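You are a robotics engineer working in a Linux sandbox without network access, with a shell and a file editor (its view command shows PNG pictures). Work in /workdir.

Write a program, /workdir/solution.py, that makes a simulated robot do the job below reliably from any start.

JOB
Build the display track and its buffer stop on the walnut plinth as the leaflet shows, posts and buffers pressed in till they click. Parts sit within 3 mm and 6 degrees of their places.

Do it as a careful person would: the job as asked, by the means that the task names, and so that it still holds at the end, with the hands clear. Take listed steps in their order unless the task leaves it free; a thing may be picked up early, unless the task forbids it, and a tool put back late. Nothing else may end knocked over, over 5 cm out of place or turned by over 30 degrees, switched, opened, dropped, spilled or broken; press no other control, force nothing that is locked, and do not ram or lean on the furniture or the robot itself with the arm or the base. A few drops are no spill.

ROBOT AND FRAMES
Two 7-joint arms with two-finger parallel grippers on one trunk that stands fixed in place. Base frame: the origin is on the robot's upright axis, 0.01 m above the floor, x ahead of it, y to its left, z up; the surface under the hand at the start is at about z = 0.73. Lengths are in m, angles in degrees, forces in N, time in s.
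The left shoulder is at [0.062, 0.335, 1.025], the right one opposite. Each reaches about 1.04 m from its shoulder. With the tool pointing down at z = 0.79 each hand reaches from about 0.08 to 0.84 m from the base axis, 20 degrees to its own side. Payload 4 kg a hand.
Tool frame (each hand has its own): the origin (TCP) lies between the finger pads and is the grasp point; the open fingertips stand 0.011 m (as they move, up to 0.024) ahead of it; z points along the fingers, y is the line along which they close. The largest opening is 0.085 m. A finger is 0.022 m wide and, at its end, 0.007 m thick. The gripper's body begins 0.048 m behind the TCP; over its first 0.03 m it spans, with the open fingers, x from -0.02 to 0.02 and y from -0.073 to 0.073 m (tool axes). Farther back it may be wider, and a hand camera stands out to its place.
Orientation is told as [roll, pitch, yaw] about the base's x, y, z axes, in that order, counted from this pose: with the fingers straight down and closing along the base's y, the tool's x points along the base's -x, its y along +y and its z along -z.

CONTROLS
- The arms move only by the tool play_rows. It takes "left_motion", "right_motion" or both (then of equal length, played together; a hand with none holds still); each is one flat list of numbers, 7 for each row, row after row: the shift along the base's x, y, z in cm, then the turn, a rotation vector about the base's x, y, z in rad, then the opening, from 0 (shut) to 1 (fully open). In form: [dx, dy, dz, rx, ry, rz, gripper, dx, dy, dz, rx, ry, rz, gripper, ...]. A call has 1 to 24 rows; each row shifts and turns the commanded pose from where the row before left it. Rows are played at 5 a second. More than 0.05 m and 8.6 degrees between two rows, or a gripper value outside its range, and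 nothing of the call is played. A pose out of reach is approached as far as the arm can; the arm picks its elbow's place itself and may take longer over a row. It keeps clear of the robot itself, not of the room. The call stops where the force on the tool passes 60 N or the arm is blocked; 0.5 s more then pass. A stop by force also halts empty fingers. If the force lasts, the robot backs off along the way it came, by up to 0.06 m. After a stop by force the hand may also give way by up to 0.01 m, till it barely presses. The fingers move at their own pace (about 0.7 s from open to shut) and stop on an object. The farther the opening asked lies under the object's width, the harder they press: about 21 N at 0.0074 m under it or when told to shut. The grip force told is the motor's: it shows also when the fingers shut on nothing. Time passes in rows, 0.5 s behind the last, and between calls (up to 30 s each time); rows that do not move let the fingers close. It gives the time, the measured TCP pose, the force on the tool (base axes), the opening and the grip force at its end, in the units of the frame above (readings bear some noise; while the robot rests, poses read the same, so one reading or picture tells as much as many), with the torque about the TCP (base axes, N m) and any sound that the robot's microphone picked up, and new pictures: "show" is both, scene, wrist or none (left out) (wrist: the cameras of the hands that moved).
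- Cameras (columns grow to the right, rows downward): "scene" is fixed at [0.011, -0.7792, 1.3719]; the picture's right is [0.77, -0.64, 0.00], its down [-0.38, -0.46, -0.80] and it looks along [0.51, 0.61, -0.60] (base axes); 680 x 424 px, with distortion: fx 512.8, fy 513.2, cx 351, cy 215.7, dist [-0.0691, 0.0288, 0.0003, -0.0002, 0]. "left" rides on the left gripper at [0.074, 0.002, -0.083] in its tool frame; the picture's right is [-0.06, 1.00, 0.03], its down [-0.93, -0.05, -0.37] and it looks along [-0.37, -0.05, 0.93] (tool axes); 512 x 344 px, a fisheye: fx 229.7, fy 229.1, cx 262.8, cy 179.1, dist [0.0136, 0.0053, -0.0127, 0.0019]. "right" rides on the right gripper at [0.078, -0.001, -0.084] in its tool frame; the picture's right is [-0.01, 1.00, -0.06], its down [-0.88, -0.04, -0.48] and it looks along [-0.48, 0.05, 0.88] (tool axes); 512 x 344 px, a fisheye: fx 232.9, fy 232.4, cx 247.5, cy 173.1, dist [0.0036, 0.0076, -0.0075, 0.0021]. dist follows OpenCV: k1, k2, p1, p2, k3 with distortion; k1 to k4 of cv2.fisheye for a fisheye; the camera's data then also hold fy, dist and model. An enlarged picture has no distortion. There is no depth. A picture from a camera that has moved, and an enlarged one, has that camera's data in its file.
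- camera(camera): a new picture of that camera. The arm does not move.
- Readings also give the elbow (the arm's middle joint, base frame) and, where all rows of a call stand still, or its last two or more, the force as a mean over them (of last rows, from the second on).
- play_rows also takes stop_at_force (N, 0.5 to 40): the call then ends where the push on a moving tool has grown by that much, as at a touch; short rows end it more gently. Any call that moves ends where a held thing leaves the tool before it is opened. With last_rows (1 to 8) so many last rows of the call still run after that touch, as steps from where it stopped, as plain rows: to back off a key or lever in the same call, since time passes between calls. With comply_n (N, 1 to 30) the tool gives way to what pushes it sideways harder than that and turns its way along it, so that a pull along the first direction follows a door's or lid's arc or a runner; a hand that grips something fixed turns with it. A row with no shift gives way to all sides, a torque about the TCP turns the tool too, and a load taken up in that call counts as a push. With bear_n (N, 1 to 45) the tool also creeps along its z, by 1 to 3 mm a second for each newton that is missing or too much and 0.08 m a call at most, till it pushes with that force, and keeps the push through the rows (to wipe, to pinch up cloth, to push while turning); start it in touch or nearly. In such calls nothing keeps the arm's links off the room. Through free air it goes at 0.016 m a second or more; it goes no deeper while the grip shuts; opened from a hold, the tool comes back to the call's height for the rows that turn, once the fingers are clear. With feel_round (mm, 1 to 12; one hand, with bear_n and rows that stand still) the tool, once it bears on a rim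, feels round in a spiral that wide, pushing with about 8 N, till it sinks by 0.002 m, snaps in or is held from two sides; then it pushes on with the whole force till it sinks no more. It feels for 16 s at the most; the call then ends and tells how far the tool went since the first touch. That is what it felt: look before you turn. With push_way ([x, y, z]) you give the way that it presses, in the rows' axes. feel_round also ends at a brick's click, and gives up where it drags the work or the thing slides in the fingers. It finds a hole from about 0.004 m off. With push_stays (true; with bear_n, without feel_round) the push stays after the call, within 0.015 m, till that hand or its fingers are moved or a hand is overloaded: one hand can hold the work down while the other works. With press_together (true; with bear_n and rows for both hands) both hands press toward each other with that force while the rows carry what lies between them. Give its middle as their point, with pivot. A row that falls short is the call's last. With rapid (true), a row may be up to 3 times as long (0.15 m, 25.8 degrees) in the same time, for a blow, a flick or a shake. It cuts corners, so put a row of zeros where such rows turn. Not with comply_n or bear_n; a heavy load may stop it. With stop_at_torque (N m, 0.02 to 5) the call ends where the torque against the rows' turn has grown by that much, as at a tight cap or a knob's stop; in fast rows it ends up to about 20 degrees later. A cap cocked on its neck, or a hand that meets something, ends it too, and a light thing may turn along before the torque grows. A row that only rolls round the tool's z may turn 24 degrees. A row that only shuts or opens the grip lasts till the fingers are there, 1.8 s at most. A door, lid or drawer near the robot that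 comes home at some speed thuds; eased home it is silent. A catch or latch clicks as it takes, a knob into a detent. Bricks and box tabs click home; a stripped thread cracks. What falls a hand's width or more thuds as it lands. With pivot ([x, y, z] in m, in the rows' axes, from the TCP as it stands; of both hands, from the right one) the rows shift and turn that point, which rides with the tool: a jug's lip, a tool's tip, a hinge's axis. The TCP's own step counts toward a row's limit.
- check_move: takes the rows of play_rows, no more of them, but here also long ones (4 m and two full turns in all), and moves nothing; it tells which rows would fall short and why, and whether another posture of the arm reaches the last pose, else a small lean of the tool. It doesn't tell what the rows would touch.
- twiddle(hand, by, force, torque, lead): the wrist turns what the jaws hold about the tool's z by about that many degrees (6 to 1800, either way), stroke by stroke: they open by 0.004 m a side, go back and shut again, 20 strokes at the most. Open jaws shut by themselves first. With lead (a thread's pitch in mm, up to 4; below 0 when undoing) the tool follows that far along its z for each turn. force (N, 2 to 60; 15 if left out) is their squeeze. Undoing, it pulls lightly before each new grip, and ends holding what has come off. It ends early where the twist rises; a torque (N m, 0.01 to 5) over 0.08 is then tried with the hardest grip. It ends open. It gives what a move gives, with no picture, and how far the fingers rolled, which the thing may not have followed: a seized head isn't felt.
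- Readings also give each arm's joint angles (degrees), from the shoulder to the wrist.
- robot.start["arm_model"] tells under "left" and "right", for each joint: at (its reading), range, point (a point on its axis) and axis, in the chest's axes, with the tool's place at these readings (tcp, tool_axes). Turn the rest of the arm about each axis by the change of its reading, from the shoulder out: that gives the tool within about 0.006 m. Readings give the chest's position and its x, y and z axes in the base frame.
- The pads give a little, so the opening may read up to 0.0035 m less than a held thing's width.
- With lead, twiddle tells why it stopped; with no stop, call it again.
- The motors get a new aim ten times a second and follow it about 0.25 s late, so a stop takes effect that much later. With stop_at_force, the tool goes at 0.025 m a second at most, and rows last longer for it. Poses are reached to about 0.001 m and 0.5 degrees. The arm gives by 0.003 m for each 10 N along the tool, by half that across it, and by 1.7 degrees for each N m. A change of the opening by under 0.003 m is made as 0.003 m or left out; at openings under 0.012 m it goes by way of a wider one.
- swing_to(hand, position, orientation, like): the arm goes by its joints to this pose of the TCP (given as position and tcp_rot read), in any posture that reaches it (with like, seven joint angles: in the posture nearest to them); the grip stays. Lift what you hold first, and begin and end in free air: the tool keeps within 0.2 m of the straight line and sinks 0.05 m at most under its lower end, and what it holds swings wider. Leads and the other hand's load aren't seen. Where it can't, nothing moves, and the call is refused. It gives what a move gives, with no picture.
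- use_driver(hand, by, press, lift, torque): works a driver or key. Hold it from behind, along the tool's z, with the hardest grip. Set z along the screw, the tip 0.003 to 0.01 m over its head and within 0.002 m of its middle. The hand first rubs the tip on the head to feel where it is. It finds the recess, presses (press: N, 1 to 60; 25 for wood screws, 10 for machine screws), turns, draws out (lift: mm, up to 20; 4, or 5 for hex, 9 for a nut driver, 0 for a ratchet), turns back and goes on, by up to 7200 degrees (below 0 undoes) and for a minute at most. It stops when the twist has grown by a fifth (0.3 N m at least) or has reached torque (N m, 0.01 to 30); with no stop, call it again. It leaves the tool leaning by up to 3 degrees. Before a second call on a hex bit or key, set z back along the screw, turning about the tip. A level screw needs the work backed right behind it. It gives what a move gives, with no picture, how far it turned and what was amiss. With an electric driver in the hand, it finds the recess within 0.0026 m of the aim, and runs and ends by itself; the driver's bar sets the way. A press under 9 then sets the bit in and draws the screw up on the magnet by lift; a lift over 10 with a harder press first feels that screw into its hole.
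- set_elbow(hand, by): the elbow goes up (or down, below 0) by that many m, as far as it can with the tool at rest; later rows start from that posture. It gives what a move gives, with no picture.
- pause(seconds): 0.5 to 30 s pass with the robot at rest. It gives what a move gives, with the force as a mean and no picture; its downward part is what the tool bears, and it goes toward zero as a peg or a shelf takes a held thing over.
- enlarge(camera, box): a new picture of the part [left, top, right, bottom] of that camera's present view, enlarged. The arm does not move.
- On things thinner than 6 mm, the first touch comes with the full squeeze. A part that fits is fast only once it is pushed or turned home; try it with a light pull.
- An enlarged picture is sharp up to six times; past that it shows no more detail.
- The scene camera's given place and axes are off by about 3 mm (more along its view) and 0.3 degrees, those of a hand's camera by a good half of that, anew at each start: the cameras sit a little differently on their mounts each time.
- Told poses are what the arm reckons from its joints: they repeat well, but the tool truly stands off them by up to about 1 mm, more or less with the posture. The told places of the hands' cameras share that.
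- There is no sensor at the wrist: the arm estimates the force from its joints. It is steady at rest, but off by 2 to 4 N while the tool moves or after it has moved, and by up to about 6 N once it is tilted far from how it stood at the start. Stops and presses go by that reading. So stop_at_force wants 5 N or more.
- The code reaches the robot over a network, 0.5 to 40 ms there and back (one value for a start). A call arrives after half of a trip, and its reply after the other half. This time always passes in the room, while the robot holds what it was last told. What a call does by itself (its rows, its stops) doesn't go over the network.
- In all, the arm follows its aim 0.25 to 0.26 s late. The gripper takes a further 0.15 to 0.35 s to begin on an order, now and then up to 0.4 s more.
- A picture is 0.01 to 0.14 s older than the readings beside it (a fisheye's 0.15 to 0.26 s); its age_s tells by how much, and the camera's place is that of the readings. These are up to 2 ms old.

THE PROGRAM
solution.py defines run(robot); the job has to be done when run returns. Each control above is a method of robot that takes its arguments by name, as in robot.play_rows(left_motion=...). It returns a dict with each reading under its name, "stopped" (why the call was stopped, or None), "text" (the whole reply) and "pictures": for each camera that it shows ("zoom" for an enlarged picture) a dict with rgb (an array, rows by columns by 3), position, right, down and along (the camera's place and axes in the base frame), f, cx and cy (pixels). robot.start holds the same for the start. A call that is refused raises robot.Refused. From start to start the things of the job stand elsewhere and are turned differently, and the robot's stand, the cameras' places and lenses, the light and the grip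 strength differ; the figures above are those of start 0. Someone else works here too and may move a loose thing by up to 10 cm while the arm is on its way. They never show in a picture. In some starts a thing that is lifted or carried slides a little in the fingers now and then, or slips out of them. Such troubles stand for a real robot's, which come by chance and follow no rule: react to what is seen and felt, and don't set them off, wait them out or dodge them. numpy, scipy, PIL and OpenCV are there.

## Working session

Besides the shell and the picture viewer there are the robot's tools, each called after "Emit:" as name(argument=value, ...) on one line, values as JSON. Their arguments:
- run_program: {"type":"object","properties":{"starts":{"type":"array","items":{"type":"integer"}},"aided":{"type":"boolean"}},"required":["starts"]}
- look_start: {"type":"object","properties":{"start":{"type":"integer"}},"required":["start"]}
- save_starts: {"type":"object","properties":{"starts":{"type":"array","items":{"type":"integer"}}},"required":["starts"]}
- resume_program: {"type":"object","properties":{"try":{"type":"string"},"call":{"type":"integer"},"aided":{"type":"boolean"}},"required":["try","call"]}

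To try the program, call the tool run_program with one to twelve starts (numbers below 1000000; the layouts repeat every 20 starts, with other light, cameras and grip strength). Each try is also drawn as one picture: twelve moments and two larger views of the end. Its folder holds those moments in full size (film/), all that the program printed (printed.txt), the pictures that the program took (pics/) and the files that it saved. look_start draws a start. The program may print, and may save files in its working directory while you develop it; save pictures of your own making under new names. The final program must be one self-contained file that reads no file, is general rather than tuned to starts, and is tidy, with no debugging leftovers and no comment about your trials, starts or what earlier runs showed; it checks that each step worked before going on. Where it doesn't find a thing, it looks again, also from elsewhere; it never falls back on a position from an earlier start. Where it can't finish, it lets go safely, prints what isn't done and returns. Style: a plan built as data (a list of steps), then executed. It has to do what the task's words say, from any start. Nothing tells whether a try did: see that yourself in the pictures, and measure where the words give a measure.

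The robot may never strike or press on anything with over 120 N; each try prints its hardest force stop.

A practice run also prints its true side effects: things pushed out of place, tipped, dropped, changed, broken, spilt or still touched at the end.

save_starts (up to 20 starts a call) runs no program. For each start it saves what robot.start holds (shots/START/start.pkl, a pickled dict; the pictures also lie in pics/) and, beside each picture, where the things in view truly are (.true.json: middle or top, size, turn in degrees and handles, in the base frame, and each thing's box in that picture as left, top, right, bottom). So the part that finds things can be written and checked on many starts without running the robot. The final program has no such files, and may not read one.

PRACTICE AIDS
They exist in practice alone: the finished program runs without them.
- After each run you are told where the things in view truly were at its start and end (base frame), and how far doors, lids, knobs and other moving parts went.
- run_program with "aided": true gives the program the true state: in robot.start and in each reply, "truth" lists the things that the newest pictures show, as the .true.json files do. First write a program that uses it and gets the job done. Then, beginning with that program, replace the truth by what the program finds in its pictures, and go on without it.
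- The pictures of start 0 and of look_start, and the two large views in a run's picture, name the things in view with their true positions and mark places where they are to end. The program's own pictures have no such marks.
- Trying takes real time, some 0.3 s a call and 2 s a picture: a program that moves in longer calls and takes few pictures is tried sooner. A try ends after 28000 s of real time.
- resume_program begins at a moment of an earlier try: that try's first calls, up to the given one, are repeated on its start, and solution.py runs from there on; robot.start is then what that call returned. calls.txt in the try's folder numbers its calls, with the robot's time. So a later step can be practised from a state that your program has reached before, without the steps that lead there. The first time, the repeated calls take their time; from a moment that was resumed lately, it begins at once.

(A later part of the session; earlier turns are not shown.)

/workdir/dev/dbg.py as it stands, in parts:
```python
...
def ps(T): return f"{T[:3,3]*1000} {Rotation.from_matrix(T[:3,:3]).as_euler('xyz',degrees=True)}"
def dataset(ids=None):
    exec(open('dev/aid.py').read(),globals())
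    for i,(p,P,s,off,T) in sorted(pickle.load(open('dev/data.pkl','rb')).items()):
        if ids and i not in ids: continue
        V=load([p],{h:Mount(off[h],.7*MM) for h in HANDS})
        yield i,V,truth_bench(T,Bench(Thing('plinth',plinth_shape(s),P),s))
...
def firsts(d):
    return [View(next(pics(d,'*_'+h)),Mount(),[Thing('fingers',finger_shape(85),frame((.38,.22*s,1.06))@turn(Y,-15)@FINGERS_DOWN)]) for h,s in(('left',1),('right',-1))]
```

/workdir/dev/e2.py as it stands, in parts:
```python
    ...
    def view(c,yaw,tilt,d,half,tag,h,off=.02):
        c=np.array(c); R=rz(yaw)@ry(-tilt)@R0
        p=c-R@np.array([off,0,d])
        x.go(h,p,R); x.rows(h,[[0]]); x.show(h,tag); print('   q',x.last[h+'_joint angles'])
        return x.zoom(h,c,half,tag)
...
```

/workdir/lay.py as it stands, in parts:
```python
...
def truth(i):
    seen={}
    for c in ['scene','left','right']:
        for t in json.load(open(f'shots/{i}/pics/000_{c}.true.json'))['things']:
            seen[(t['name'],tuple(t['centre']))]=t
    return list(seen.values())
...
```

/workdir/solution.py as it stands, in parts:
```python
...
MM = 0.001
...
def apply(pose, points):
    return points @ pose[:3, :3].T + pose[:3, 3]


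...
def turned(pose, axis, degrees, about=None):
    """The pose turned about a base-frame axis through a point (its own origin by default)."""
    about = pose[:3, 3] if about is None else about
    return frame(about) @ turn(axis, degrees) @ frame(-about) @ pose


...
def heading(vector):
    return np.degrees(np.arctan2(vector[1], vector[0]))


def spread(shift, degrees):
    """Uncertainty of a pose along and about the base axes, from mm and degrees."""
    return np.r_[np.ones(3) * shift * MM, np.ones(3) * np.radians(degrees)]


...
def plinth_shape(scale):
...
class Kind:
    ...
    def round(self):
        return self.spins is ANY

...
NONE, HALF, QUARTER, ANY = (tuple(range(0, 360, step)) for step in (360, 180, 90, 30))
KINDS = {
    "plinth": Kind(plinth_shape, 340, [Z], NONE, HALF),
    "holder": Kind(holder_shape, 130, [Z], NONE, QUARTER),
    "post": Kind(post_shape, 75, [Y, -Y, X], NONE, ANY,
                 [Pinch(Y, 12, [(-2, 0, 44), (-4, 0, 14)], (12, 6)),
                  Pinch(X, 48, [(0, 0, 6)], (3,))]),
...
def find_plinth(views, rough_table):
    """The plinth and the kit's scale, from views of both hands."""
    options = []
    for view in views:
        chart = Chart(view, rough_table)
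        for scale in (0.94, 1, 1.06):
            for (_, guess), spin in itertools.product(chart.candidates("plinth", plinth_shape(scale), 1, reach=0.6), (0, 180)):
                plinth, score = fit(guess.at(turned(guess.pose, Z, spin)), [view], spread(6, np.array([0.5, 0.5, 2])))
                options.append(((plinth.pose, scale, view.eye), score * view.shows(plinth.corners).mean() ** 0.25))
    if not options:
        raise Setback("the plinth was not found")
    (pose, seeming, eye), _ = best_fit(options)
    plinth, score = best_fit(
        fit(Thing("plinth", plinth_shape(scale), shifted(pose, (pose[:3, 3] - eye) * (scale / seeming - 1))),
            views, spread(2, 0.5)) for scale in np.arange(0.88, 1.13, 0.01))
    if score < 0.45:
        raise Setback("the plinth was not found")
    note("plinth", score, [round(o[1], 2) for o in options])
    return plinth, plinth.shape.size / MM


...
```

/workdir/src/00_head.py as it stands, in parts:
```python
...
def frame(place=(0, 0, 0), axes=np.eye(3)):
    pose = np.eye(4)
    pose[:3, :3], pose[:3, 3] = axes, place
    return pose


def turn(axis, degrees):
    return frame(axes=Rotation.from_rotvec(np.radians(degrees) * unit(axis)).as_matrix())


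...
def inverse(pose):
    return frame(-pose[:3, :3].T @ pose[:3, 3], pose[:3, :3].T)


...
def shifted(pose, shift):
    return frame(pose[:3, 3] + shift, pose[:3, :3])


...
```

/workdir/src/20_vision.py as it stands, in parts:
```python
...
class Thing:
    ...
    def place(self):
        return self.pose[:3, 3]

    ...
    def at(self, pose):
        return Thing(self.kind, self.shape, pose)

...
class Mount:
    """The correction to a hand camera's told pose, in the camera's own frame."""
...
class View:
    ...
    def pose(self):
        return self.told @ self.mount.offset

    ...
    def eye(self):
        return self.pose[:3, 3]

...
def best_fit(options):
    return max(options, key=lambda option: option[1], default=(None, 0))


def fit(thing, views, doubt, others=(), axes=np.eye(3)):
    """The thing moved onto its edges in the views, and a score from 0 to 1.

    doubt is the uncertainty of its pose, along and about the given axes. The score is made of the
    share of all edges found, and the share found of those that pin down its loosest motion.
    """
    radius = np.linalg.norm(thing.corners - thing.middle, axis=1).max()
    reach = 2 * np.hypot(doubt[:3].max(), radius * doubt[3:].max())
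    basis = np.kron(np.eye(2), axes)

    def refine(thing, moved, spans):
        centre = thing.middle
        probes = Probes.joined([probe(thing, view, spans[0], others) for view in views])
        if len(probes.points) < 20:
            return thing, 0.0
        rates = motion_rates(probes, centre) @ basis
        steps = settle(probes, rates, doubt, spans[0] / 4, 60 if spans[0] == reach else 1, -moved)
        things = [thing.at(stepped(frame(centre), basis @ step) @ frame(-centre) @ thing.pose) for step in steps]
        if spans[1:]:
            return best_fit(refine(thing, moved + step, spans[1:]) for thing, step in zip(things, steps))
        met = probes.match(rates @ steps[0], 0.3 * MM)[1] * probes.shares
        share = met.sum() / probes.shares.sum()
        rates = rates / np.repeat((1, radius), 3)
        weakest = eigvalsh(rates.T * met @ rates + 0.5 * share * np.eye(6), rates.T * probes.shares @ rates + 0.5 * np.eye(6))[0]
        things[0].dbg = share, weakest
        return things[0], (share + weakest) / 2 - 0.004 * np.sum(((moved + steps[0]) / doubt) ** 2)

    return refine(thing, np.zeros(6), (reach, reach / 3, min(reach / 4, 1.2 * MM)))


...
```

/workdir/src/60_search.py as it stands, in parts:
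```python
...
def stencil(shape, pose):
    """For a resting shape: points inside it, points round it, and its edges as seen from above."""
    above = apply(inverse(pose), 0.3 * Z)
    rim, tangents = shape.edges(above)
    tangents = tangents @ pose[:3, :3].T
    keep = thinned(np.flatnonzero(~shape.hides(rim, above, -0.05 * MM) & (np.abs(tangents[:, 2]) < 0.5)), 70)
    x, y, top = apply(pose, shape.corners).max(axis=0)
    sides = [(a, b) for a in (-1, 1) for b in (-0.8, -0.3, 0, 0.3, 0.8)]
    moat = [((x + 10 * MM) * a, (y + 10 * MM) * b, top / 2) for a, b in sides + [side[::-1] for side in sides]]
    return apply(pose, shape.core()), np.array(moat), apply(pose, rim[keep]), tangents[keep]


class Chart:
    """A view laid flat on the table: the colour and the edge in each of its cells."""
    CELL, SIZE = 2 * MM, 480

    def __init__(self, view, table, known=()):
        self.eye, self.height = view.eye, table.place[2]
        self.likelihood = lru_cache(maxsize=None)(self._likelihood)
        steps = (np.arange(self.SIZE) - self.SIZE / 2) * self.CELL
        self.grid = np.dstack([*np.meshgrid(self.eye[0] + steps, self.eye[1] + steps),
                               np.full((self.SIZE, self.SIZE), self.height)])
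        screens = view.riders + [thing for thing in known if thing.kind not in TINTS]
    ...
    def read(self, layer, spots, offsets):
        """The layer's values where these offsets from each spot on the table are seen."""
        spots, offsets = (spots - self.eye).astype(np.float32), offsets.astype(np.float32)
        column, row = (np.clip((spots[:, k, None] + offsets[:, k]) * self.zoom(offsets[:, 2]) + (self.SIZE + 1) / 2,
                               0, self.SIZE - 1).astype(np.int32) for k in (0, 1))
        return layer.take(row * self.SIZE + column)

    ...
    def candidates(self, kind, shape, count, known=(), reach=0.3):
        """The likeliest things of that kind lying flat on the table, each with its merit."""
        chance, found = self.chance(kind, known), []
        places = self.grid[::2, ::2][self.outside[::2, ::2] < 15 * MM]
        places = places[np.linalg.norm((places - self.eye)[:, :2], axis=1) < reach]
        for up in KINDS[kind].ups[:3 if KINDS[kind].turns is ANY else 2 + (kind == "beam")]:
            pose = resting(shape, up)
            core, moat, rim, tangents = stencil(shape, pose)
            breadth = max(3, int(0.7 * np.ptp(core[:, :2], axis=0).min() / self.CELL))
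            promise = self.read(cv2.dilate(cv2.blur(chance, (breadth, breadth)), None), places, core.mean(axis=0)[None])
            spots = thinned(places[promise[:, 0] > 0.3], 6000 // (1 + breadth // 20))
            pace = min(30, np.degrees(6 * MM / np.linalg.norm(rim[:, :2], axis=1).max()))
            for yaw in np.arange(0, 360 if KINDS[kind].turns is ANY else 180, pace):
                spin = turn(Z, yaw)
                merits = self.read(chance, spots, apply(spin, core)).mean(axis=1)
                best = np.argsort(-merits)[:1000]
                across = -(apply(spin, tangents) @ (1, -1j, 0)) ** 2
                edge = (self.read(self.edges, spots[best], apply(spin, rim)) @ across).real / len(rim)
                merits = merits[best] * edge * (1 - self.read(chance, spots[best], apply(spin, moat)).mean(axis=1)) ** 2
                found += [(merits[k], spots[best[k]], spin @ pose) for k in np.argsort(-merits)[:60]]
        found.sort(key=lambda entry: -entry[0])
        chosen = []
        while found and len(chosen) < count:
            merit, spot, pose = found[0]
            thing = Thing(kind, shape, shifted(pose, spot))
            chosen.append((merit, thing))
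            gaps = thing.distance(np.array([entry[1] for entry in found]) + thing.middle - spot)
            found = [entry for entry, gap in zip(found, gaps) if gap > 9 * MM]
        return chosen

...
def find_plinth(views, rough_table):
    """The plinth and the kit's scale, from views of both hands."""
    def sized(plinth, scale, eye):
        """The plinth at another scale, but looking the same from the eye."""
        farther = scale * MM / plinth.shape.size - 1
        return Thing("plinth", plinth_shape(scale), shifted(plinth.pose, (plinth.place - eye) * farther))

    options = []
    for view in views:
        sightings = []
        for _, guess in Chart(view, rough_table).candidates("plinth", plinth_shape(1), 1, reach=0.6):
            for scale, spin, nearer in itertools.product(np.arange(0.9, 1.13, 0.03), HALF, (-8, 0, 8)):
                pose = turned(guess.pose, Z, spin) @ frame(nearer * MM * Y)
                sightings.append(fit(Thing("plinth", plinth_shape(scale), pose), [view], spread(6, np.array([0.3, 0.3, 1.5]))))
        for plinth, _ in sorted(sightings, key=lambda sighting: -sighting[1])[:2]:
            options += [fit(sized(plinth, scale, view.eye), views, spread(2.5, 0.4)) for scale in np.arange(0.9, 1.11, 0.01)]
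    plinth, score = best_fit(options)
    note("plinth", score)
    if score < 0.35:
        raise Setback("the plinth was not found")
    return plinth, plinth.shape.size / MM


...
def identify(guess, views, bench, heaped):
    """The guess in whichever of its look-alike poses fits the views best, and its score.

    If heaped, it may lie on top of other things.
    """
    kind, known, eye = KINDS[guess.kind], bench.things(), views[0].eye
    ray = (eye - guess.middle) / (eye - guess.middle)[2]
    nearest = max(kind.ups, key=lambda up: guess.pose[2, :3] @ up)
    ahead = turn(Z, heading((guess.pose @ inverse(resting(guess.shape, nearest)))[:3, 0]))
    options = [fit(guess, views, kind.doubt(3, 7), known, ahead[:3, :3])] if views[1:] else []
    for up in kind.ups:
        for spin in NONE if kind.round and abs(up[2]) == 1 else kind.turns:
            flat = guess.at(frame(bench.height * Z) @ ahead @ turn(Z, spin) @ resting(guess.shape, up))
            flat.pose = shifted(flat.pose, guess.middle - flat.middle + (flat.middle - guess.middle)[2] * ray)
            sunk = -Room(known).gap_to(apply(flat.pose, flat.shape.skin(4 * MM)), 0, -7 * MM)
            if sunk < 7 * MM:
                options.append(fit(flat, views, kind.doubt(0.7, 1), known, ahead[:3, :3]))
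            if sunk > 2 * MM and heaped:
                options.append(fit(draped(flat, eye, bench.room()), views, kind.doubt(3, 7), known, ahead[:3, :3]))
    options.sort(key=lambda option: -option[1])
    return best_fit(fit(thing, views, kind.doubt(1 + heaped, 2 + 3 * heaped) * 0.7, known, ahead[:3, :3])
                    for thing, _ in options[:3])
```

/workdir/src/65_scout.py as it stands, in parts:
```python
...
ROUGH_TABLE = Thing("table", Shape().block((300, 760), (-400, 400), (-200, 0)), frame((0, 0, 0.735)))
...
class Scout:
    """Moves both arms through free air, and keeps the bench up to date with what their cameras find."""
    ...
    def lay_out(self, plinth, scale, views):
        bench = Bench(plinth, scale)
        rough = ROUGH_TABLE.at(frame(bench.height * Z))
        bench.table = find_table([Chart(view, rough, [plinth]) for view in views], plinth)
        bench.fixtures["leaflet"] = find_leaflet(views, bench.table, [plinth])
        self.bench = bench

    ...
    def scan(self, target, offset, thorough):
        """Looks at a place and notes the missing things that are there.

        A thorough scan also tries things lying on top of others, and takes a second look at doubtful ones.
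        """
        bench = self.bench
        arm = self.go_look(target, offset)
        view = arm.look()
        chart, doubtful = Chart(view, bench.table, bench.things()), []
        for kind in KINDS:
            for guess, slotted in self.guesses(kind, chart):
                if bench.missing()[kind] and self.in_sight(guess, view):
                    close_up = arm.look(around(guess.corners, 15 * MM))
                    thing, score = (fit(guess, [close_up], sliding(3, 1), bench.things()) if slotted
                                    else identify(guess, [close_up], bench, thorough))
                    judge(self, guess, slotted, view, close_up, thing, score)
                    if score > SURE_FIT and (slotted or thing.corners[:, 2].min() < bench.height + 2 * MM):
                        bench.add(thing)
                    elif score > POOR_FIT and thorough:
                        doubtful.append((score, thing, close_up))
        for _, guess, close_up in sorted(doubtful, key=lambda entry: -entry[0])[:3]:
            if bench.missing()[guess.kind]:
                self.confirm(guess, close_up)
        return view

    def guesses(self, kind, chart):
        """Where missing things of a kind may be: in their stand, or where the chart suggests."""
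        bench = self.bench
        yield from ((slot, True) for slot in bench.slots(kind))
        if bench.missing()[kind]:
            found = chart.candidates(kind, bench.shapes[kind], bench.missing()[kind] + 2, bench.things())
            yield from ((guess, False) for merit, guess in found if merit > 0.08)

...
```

View /tmp/m.png

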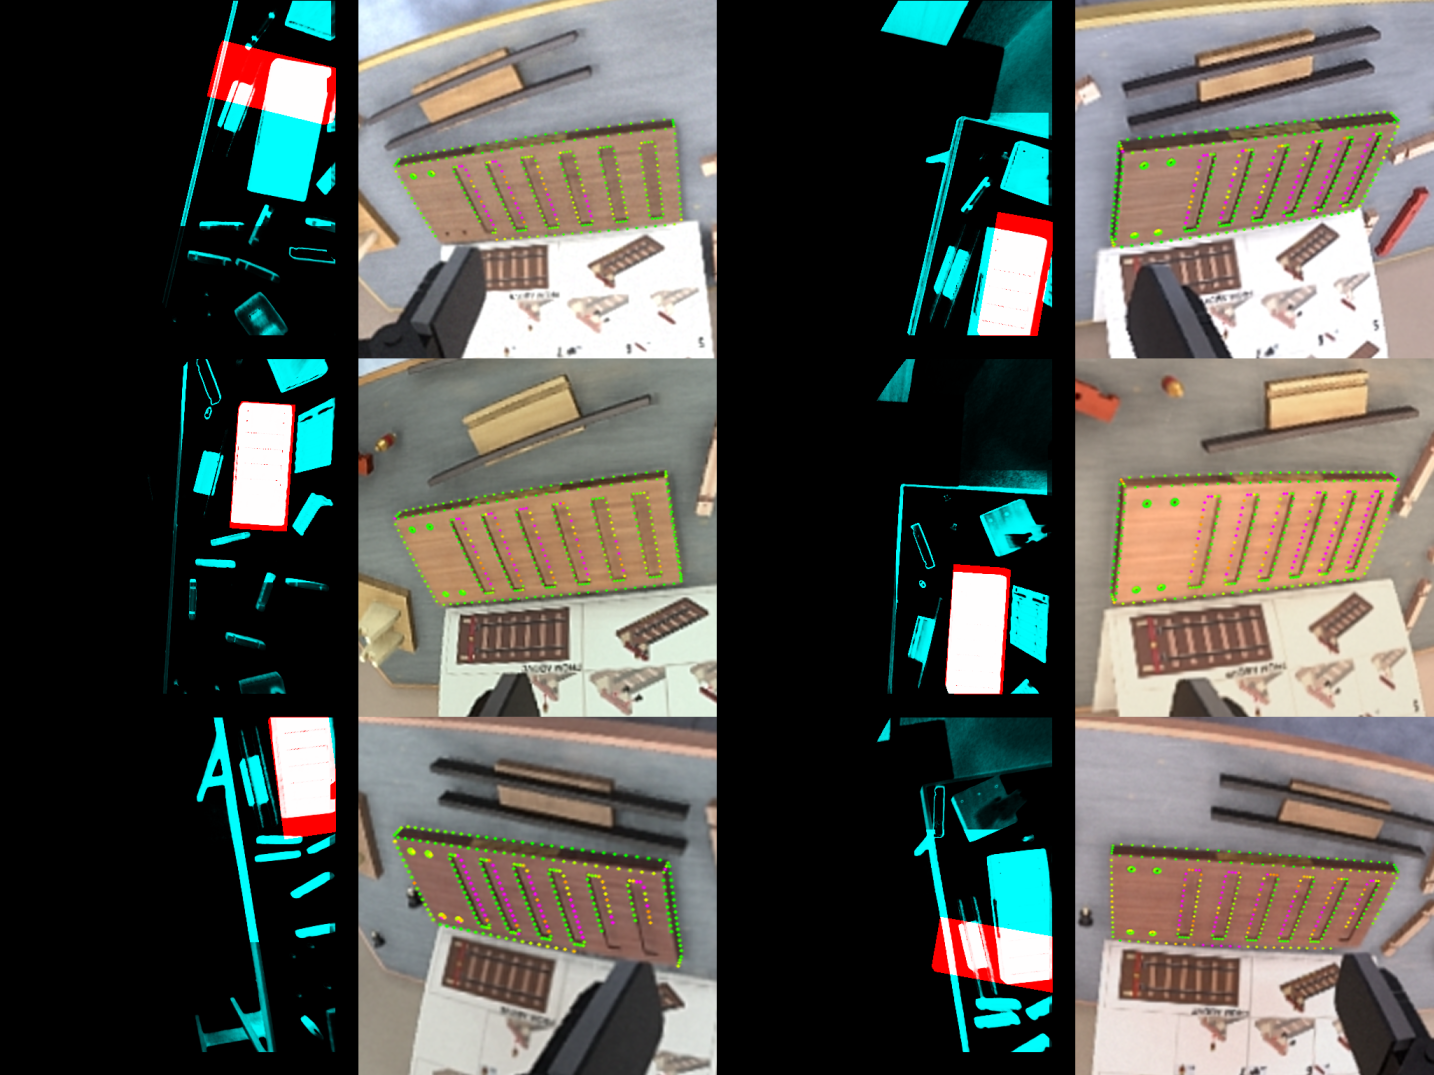

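```bash
cd /workdir && python3 - <<'E'
s=open('src/60_search.py').read()
s=s.replace('2 * MM, 480','2 * MM, 600')
a=s.index('        sightings = []'); b=s.index('    plinth, score = best_fit(options)')
s=s[:a]+'''        chart = Chart(view, rough_table)
        guesses = [found for scale in np.arange(0.9, 1.17, 0.025)
                   for found in chart.candidates("plinth", plinth_shape(scale), 1, reach=0.6)]
        seen, _ = best_fit(fit(guess.at(turned(guess.pose, Z, spin)), [view], spread(6, np.array([0.3, 0.3, 1.5])))
                           for guess, _ in best_few(guesses) for spin in HALF)
        if seen:
            options += [fit(sized(seen, scale, view.eye), views, spread(2.5, 0.4)) for scale in np.arange(0.9, 1.11, 0.01)]
'''+s[b:]
s=s.replace('chosen.append((merit, thing))','chosen.append((thing, merit))')
s=s.replace('''    options.sort(key=lambda option: -option[1])
''','').replace('for thing, _ in options[:3])','for thing, _ in best_few(options))')
open('src/60_search.py','w').write(s)
s=open('src/20_vision.py').read()
s=s.replace('''def fit(thing''','''def best_few(options):
    return sorted(options, key=lambda option: -option[1])[:3]


def fit(thing''')
open('src/20_vision.py','w').write(s)
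s=open('src/65_scout.py').read()
s=s.replace('for merit, guess in found','for guess, merit in found').replace('doubtful.append((score, thing, close_up))','doubtful.append((thing, score, close_up))').replace('for _, guess, close_up in sorted(doubtful, key=lambda entry: -entry[0])[:3]:','for guess, _, close_up in best_few(doubtful):')
open('src/65_scout.py','w').write(s)
E
cat > /tmp/a.py <<'E'
exec(open('dev/dbg.py').read()); from lay import truth
note=lambda *a:print(a[0],round(a[1],2),*a[3:],end=' | ')
def test(i,vs):
    t0=time.time(); T=[t for t in truth(i) if 'plinth' in t['name']][0]
    p,s=find_plinth(vs,ROUGH_TABLE); S=Scout.__new__(Scout); S.lay_out(p,s,vs)
    print(i,(p.middle-T['centre'])*1000,round(heading(p.pose[:3,0])-T['yaw'],1),round(s-T['size'][0]/.34,3),round(time.time()-t0))
for i in range(8): test(i,firsts(f'runs/011_start{i}'))
for i,V,b in dataset([10,11,14,16,17]):
    vs=[V[t] for t in ['left_first','right_first']]
    for v in vs: v.mount=Mount()
    test(i,vs)
E
export OMP_NUM_THREADS=1 OPENBLAS_NUM_THREADS=1; python3 - < /tmp/a.py; cat src/*.py dev/trace.py dev/e5.py > solution.py; wc -l src/*
```

```text
plinth 0.69 | leaflet 0.68 [306.75 428.21   0.  ] [-0.    0.    0.03] | 0 [-0.98 -0.82 -1.  ] -0.2 0.004 8
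plinth 0.64 | leaflet 0.69 [284.67 419.24  -0.01] [-0.    0.    0.18] | 1 [-1.79 -1.91  1.48] -0.0 -0.009 8
plinth 0.64 | leaflet 0.64 [309.77 456.2    0.  ] [ 0.  0. -1.] | 2 [ 1.79 -0.96  0.58] -0.2 0.002 7
plinth 0.6 | leaflet 0.76 [306.39 427.44  -0.  ] [0.01 0.   0.28] | 3 [-0.29 -2.32 -0.49] -0.2 0.001 8
plinth 0.4 | leaflet 0.52 [279.47 432.79   0.  ] [-0.    0.    0.15] | 4 [-24.81  29.04  29.39] 0.5 -0.039 8
plinth 0.57 | leaflet 0.67 [303.19 429.69  -0.01] [-0.   -0.   -0.35] | 5 [-0.26 -1.65  1.06] -0.1 0.007 8
plinth 0.67 | leaflet 0.7 [307.27 426.32  -0.  ] [ 0.    0.   -0.37] | 6 [-0.69  0.31  2.39] 0.1 0.001 8
plinth 0.66 | leaflet 0.74 [304.26 428.4    0.  ] [0.  0.  0.3] | 7 [-3.67 -3.81  1.23] -0.0 -0.004 8
plinth 0.55 | leaflet 0.58 [307.92 431.76  -0.  ] [-0.   -0.   -0.46] | 10 [-2.11  1.26  3.79] 0.1 0.004 7
plinth 0.64 | leaflet 0.7 [303.72 429.91  -0.  ] [0.   0.   0.21] | 11 [ 0.56 -1.16 -0.64] 0.4 0.004 8
plinth 0.56 | leaflet 0.67 [297.57 452.27  -0.  ] [ 0.    0.   -0.81] | 14 [-0.74 -1.8   1.21] -0.3 0.002 8
plinth 0.48 | leaflet 0.74 [306.13 430.81  -0.  ] [-0.   -0.    0.19] | 16 [-3.76 12.97  6.75] 179.5 0.027 7
plinth 0.67 | leaflet 0.84 [293.79 434.85   0.  ] [-0.   0.   1.1] | 17 [1.74 2.3  0.63] 0.2 -0.005 8
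  109 src/00_head.py
  249 src/10_shapes.py
  113 src/15_kit.py
  277 src/20_vision.py
  206 src/30_arm.py
  112 src/40_bench.py
  219 src/50_planner.py
  223 src/60_search.py
  156 src/65_scout.py
  216 src/70_builder.py
 1880 total
```

```bash
cd /workdir && cat > /tmp/b.py <<'E'
exec(open('dev/dbg.py').read()); from lay import truth
ims=[]
for i in (4,16):
    vs=firsts(f'runs/011_start{i}') if i<8 else [V[t] for _,V,b in dataset([i]) for t in ['left_first','right_first']]
    T=[t for t in truth(i) if 'plinth' in t['name']][0]; s=T['size'][0]/.34
    tp=Thing('plinth',plinth_shape(s),frame([*T['centre'][:2],T['foot_top_z'][1]])@turn(Z,T['yaw']))
    for v in vs:
        ch=Chart(v,ROUGH_TABLE); k=(v.eye[2]-.756)/(v.eye[2]-tp.place[2]); P=shifted(tp.pose,(tp.place-v.eye)*(k-1)); print(i,'apparent',s*k)
        G=[f for sc in np.arange(.9,1.17,.025) for f in ch.candidates('plinth',plinth_shape(sc),1,reach=.6)]
        for g,m in sorted(G,key=lambda x:-x[1])[:4]:
            print('  ',round(g.shape.size*1000,3),round(m,2),ps(inverse(P)@g.pose),[round(fit(g.at(turned(g.pose,Z,sp)),[v],spread(6,np.array([.3,.3,1.5])))[1],2).item() for sp in HALF])
E
export OMP_NUM_THREADS=1 OPENBLAS_NUM_THREADS=1; python3 - < /tmp/b.py
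```

```text
4 apparent 1.0315896457313531
   1.125 0.19 [-1.76  6.7   1.5 ] [   0.      0.   -179.61] [0.31, 0.37]
   1.15 0.19 [-9.7   5.73  2.  ] [   0.      0.   -178.03] [0.31, 0.33]
   1.1 0.15 [2.7  3.22 1.  ] [   0.      0.   -179.49] [0.34, 0.42]
   1.075 0.1 [ 3.19 -0.75  0.5 ] [  0.     0.   176.99] [0.36, 0.5]
4 apparent 1.0313986013986014
   1.15 0.17 [23.82  0.64  2.  ] [   0.      0.   -179.72] [0.28, 0.25]
   1.125 0.15 [16.37 -4.3   1.5 ] [  0.     0.   176.91] [0.24, 0.22]
   1.1 0.14 [15.39  3.64  1.  ] [   0.      0.   -179.49] [0.29, 0.24]
   1.075 0.14 [-7.94 -3.26  0.5 ] [   0.      0.   -179.37] [0.28, 0.53]
16 apparent 0.9627971733331616
   1.15 0.1 [-7.25 10.42  2.  ] [  0.     0.   179.67] [0.31, 0.31]
   1.125 0.09 [-14.04  -0.25   1.5 ] [   0.      0.   -178.03] [0.3, 0.3]
   0.975 0.09 [-140.16    6.46   -1.5 ] [  0.     0.   178.23] [0.28, 0.28]
   1.1 0.09 [-13.07   3.63   1.  ] [   0.      0.   -179.17] [0.3, 0.36]
16 apparent 0.9629720398608743
   1.05 0.15 [-31.43  10.31   0.  ] [   0.      0.   -179.76] [0.44, 0.44]
   1.0 0.15 [-62.47   1.56  -1.  ] [  0.     0.   177.63] [0.44, 0.4]
   1.075 0.14 [-23.67   8.37   0.5 ] [  0.     0.   179.63] [0.43, 0.47]
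   0.975 0.13 [-61.5    5.44  -1.5 ] [   0.      0.   -179.76] [0.45, 0.49]
```

```bash
cd /workdir && python3 - <<'E'
s=open('src/60_search.py').read()
s=s.replace('''    moat = [((x + 10 * MM) * a, (y + 10 * MM) * b, top / 2) for a, b in sides + [side[::-1] for side in sides]]
''','''    moat = [((x + 7 * MM) * a, (y + 7 * MM) * b, z) for a, b in sides + [side[::-1] for side in sides] for z in (0, top)]
''')
s=s.replace('''                merits = merits[best] * edge * (1 - self.read(chance, spots[best], apply(spin, moat)).mean(axis=1)) ** 2
''','''                spill = self.read(chance, spots[best], apply(spin, moat))
                merits = (merits[best] * (1 - np.minimum(spill[:, ::2], spill[:, 1::2]).mean(axis=1) ) ** 2) * edge
''').replace('axis=1) ) **','axis=1)) **')
s=s.replace('360 if KINDS[kind].turns is ANY else 180','180 if KINDS[kind].spins is HALF else 360').replace('if score < 0.35:','if score < 0.48:')
open('src/60_search.py','w').write(s)
E
export OMP_NUM_THREADS=1 OPENBLAS_NUM_THREADS=1; (python3 - < /tmp/b.py) & python3 - < /tmp/a.py > /tmp/o.txt; wait; cat /tmp/o.txt;  cat src/*.py dev/trace.py dev/e5.py > solution.py
```

```text
4 apparent 1.0315896457313531
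   1.125 0.25 [11.61 -3.75  1.5 ] [0.  0.  2.8] [0.37, 0.37]
   1.15 0.25 [16.07 -7.23  2.  ] [0.   0.   2.12] [0.38, 0.38]
   1.1 0.23 [-1.27  2.73  1.  ] [   0.      0.   -179.49] [0.34, 0.41]
   1.075 0.22 [ 3.19 -0.75  0.5 ] [0.   0.   0.62] [0.58, 0.39]
4 apparent 1.0313986013986014
   1.025 0.29 [ 3.48  2.17 -0.5 ] [0.   0.   0.13] [0.57, 0.25]
   1.1 0.29 [ -6.97 -11.2    1.  ] [0.   0.   1.73] [0.32, 0.26]
   1.125 0.28 [ -3.   -10.71   1.5 ] [0.   0.   1.06] [0.28, 0.26]
   1.05 0.28 [3.48 2.17 0.  ] [0.   0.   1.31] [0.57, 0.25]
16 apparent 0.9627971733331616
   0.975 0.15 [  2.47 -16.74  -1.5 ] [0.   0.   0.64] [0.37, 0.34]
   1.0 0.15 [  3.44 -12.85  -1.  ] [ 0.    0.   -4.52] [0.37, 0.28]
   1.125 0.14 [-20.82 -10.93   1.5 ] [0.   0.   0.91] [0.32, 0.3]
   1.025 0.14 [ 1.49 -4.12 -0.5 ] [ 0.   0.  -1.8] [0.36, 0.34]
16 apparent 0.9629720398608743
   0.95 0.24 [-48.89   6.42  -2.  ] [ 0.   0.  -0.1] [0.51, 0.41]
   0.975 0.22 [-61.5    5.44  -1.5 ] [   0.      0.   -179.76] [0.45, 0.49]
   1.075 0.2 [-10.08  -3.26   0.5 ] [0.   0.   1.44] [0.49, 0.42]
   1.0 0.2 [-65.38   6.41  -1.  ] [   0.      0.   -178.46] [0.46, 0.41]
plinth 0.69 | leaflet 0.72 [306.89 428.47  -0.  ] [0.   0.   0.35] | 0 [-0.97 -0.84 -1.03] -0.2 0.004 11
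plinth 0.65 | leaflet 0.7 [284.67 419.23  -0.  ] [-0.    0.    0.18] | 1 [-1.77 -1.91  1.44] -0.0 -0.009 11
plinth 0.64 | leaflet 0.64 [309.3  456.12   0.  ] [ 0.  0. -1.] | 2 [ 1.31 -1.05  0.48] -0.4 0.002 11
plinth 0.61 | leaflet 0.76 [306.38 427.38  -0.  ] [0.01 0.   0.25] | 3 [-0.31 -2.32 -0.47] -0.1 0.001 11
plinth 0.58 | leaflet 0.82 [304.23 429.81  -0.  ] [ 0.   -0.    0.24] | 4 [ 1.78 -2.08 -1.51] 0.3 0.011 11
plinth 0.59 | leaflet 0.65 [302.3  429.66  -0.01] [-0.   -0.   -0.34] | 5 [-0.72 -1.69  1.47] 0.1 -0.003 10
plinth 0.67 | leaflet 0.49 [303.36 441.83   0.  ] [-0.    0.   -1.33] | 6 [-0.86  0.28  2.59] 0.0 0.001 11
plinth 0.66 | leaflet 0.73 [304.41 429.31  -0.  ] [-0.    0.   -0.03] | 7 [-3.48 -3.78  1.09] -0.1 -0.004 11
plinth 0.55 | leaflet 0.58 [307.92 431.76  -0.  ] [-0.   -0.   -0.46] | 10 [-2.11  1.26  3.79] 0.1 0.004 10
plinth 0.64 | leaflet 0.69 [304.76 430.02  -0.  ] [0.  0.  0.3] | 11 [ 0.46 -1.17 -0.59] 0.3 0.004 11
plinth 0.58 | leaflet 0.69 [297.63 452.11  -0.  ] [ 0.    0.   -0.84] | 14 [-0.62 -1.67  0.99] -0.2 0.002 11
plinth 0.62 | leaflet 0.74 [304.74 431.24  -0.  ] [-0.   -0.    0.23] | 16 [-2.66 -0.71  6.06] -0.5 -0.003 10
plinth 0.67 | leaflet 0.88 [293.93 410.55   0.  ] [-0.    0.    0.95] | 17 [1.75 2.3  0.63] 0.2 -0.005 11
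```

```bash
cd /workdir && ls -la . src dev && wc -l src/*.py
```

```text
.:
total 136
drwxr-xr-x  8 agent agent  4096 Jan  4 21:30 .
drwxr-xr-x 22 root  root   4096 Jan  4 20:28 ..
drwxr-xr-x  2 agent agent  4096 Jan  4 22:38 dev
-rw-r--r--  1 agent agent  2040 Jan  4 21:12 lay.py
-rw-r--r--  1 agent agent   641 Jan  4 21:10 mont.py
drwxr-xr-x  2 agent agent  4096 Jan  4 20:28 pics
drwxr-xr-x 38 agent agent  4096 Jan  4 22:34 runs
drwxr-xr-x 42 agent agent  4096 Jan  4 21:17 shots
-rw-r--r--  1 agent agent 92513 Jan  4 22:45 solution.py
drwxr-xr-x  2 agent agent  4096 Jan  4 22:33 src
drwxr-xr-x  3 agent agent  4096 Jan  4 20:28 start0

dev:
total 104
drwxr-xr-x 2 agent agent  4096 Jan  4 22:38 .
drwxr-xr-x 8 agent agent  4096 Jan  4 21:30 ..
-rw-r--r-- 1 agent agent  1542 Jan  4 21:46 aid.py
-rw-r--r-- 1 agent agent 37498 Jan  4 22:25 data.pkl
-rw-r--r-- 1 agent agent  3588 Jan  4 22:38 dbg.py
-rw-r--r-- 1 agent agent  1466 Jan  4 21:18 e1.py
-rw-r--r-- 1 agent agent  2195 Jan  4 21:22 e2.py
-rw-r--r-- 1 agent agent  1751 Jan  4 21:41 e3.py
-rw-r--r-- 1 agent agent  3324 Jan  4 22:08 e4.py
-rw-r--r-- 1 agent agent  1718 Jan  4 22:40 e5.py
-rw-r--r-- 1 agent agent   594 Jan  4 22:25 mkdata.py
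-rw-r--r-- 1 agent agent  1020 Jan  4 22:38 t_ident.py
-rw-r--r-- 1 agent agent   870 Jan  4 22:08 t_plan.py
-rw-r--r-- 1 agent agent  4118 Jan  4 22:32 tables.pkl
-rw-r--r-- 1 agent agent  2485 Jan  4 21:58 trace.py
-rw-r--r-- 1 agent agent  3146 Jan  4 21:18 xlib.py

src:
total 116
drwxr-xr-x 2 agent agent  4096 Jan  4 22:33 .
drwxr-xr-x 8 agent agent  4096 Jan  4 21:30 ..
-rw-r--r-- 1 agent agent  3216 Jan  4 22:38 00_head.py
-rw-r--r-- 1 agent agent 10716 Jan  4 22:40 10_shapes.py
-rw-r--r-- 1 agent agent  4627 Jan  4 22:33 15_kit.py
-rw-r--r-- 1 agent agent 12637 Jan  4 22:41 20_vision.py
-rw-r--r-- 1 agent agent  9825 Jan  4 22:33 30_arm.py
-rw-r--r-- 1 agent agent  4923 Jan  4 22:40 40_bench.py
-rw-r--r-- 1 agent agent 10877 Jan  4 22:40 50_planner.py
-rw-r--r-- 1 agent agent 12945 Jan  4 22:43 60_search.py
-rw-r--r-- 1 agent agent  8116 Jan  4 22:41 65_scout.py
-rw-r--r-- 1 agent agent 10428 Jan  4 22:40 70_builder.py
  109 src/00_head.py
  249 src/10_shapes.py
  113 src/15_kit.py
  277 src/20_vision.py
  206 src/30_arm.py
  112 src/40_bench.py
  219 src/50_planner.py
  224 src/60_search.py
  156 src/65_scout.py
  216 src/70_builder.py
 1881 total
```

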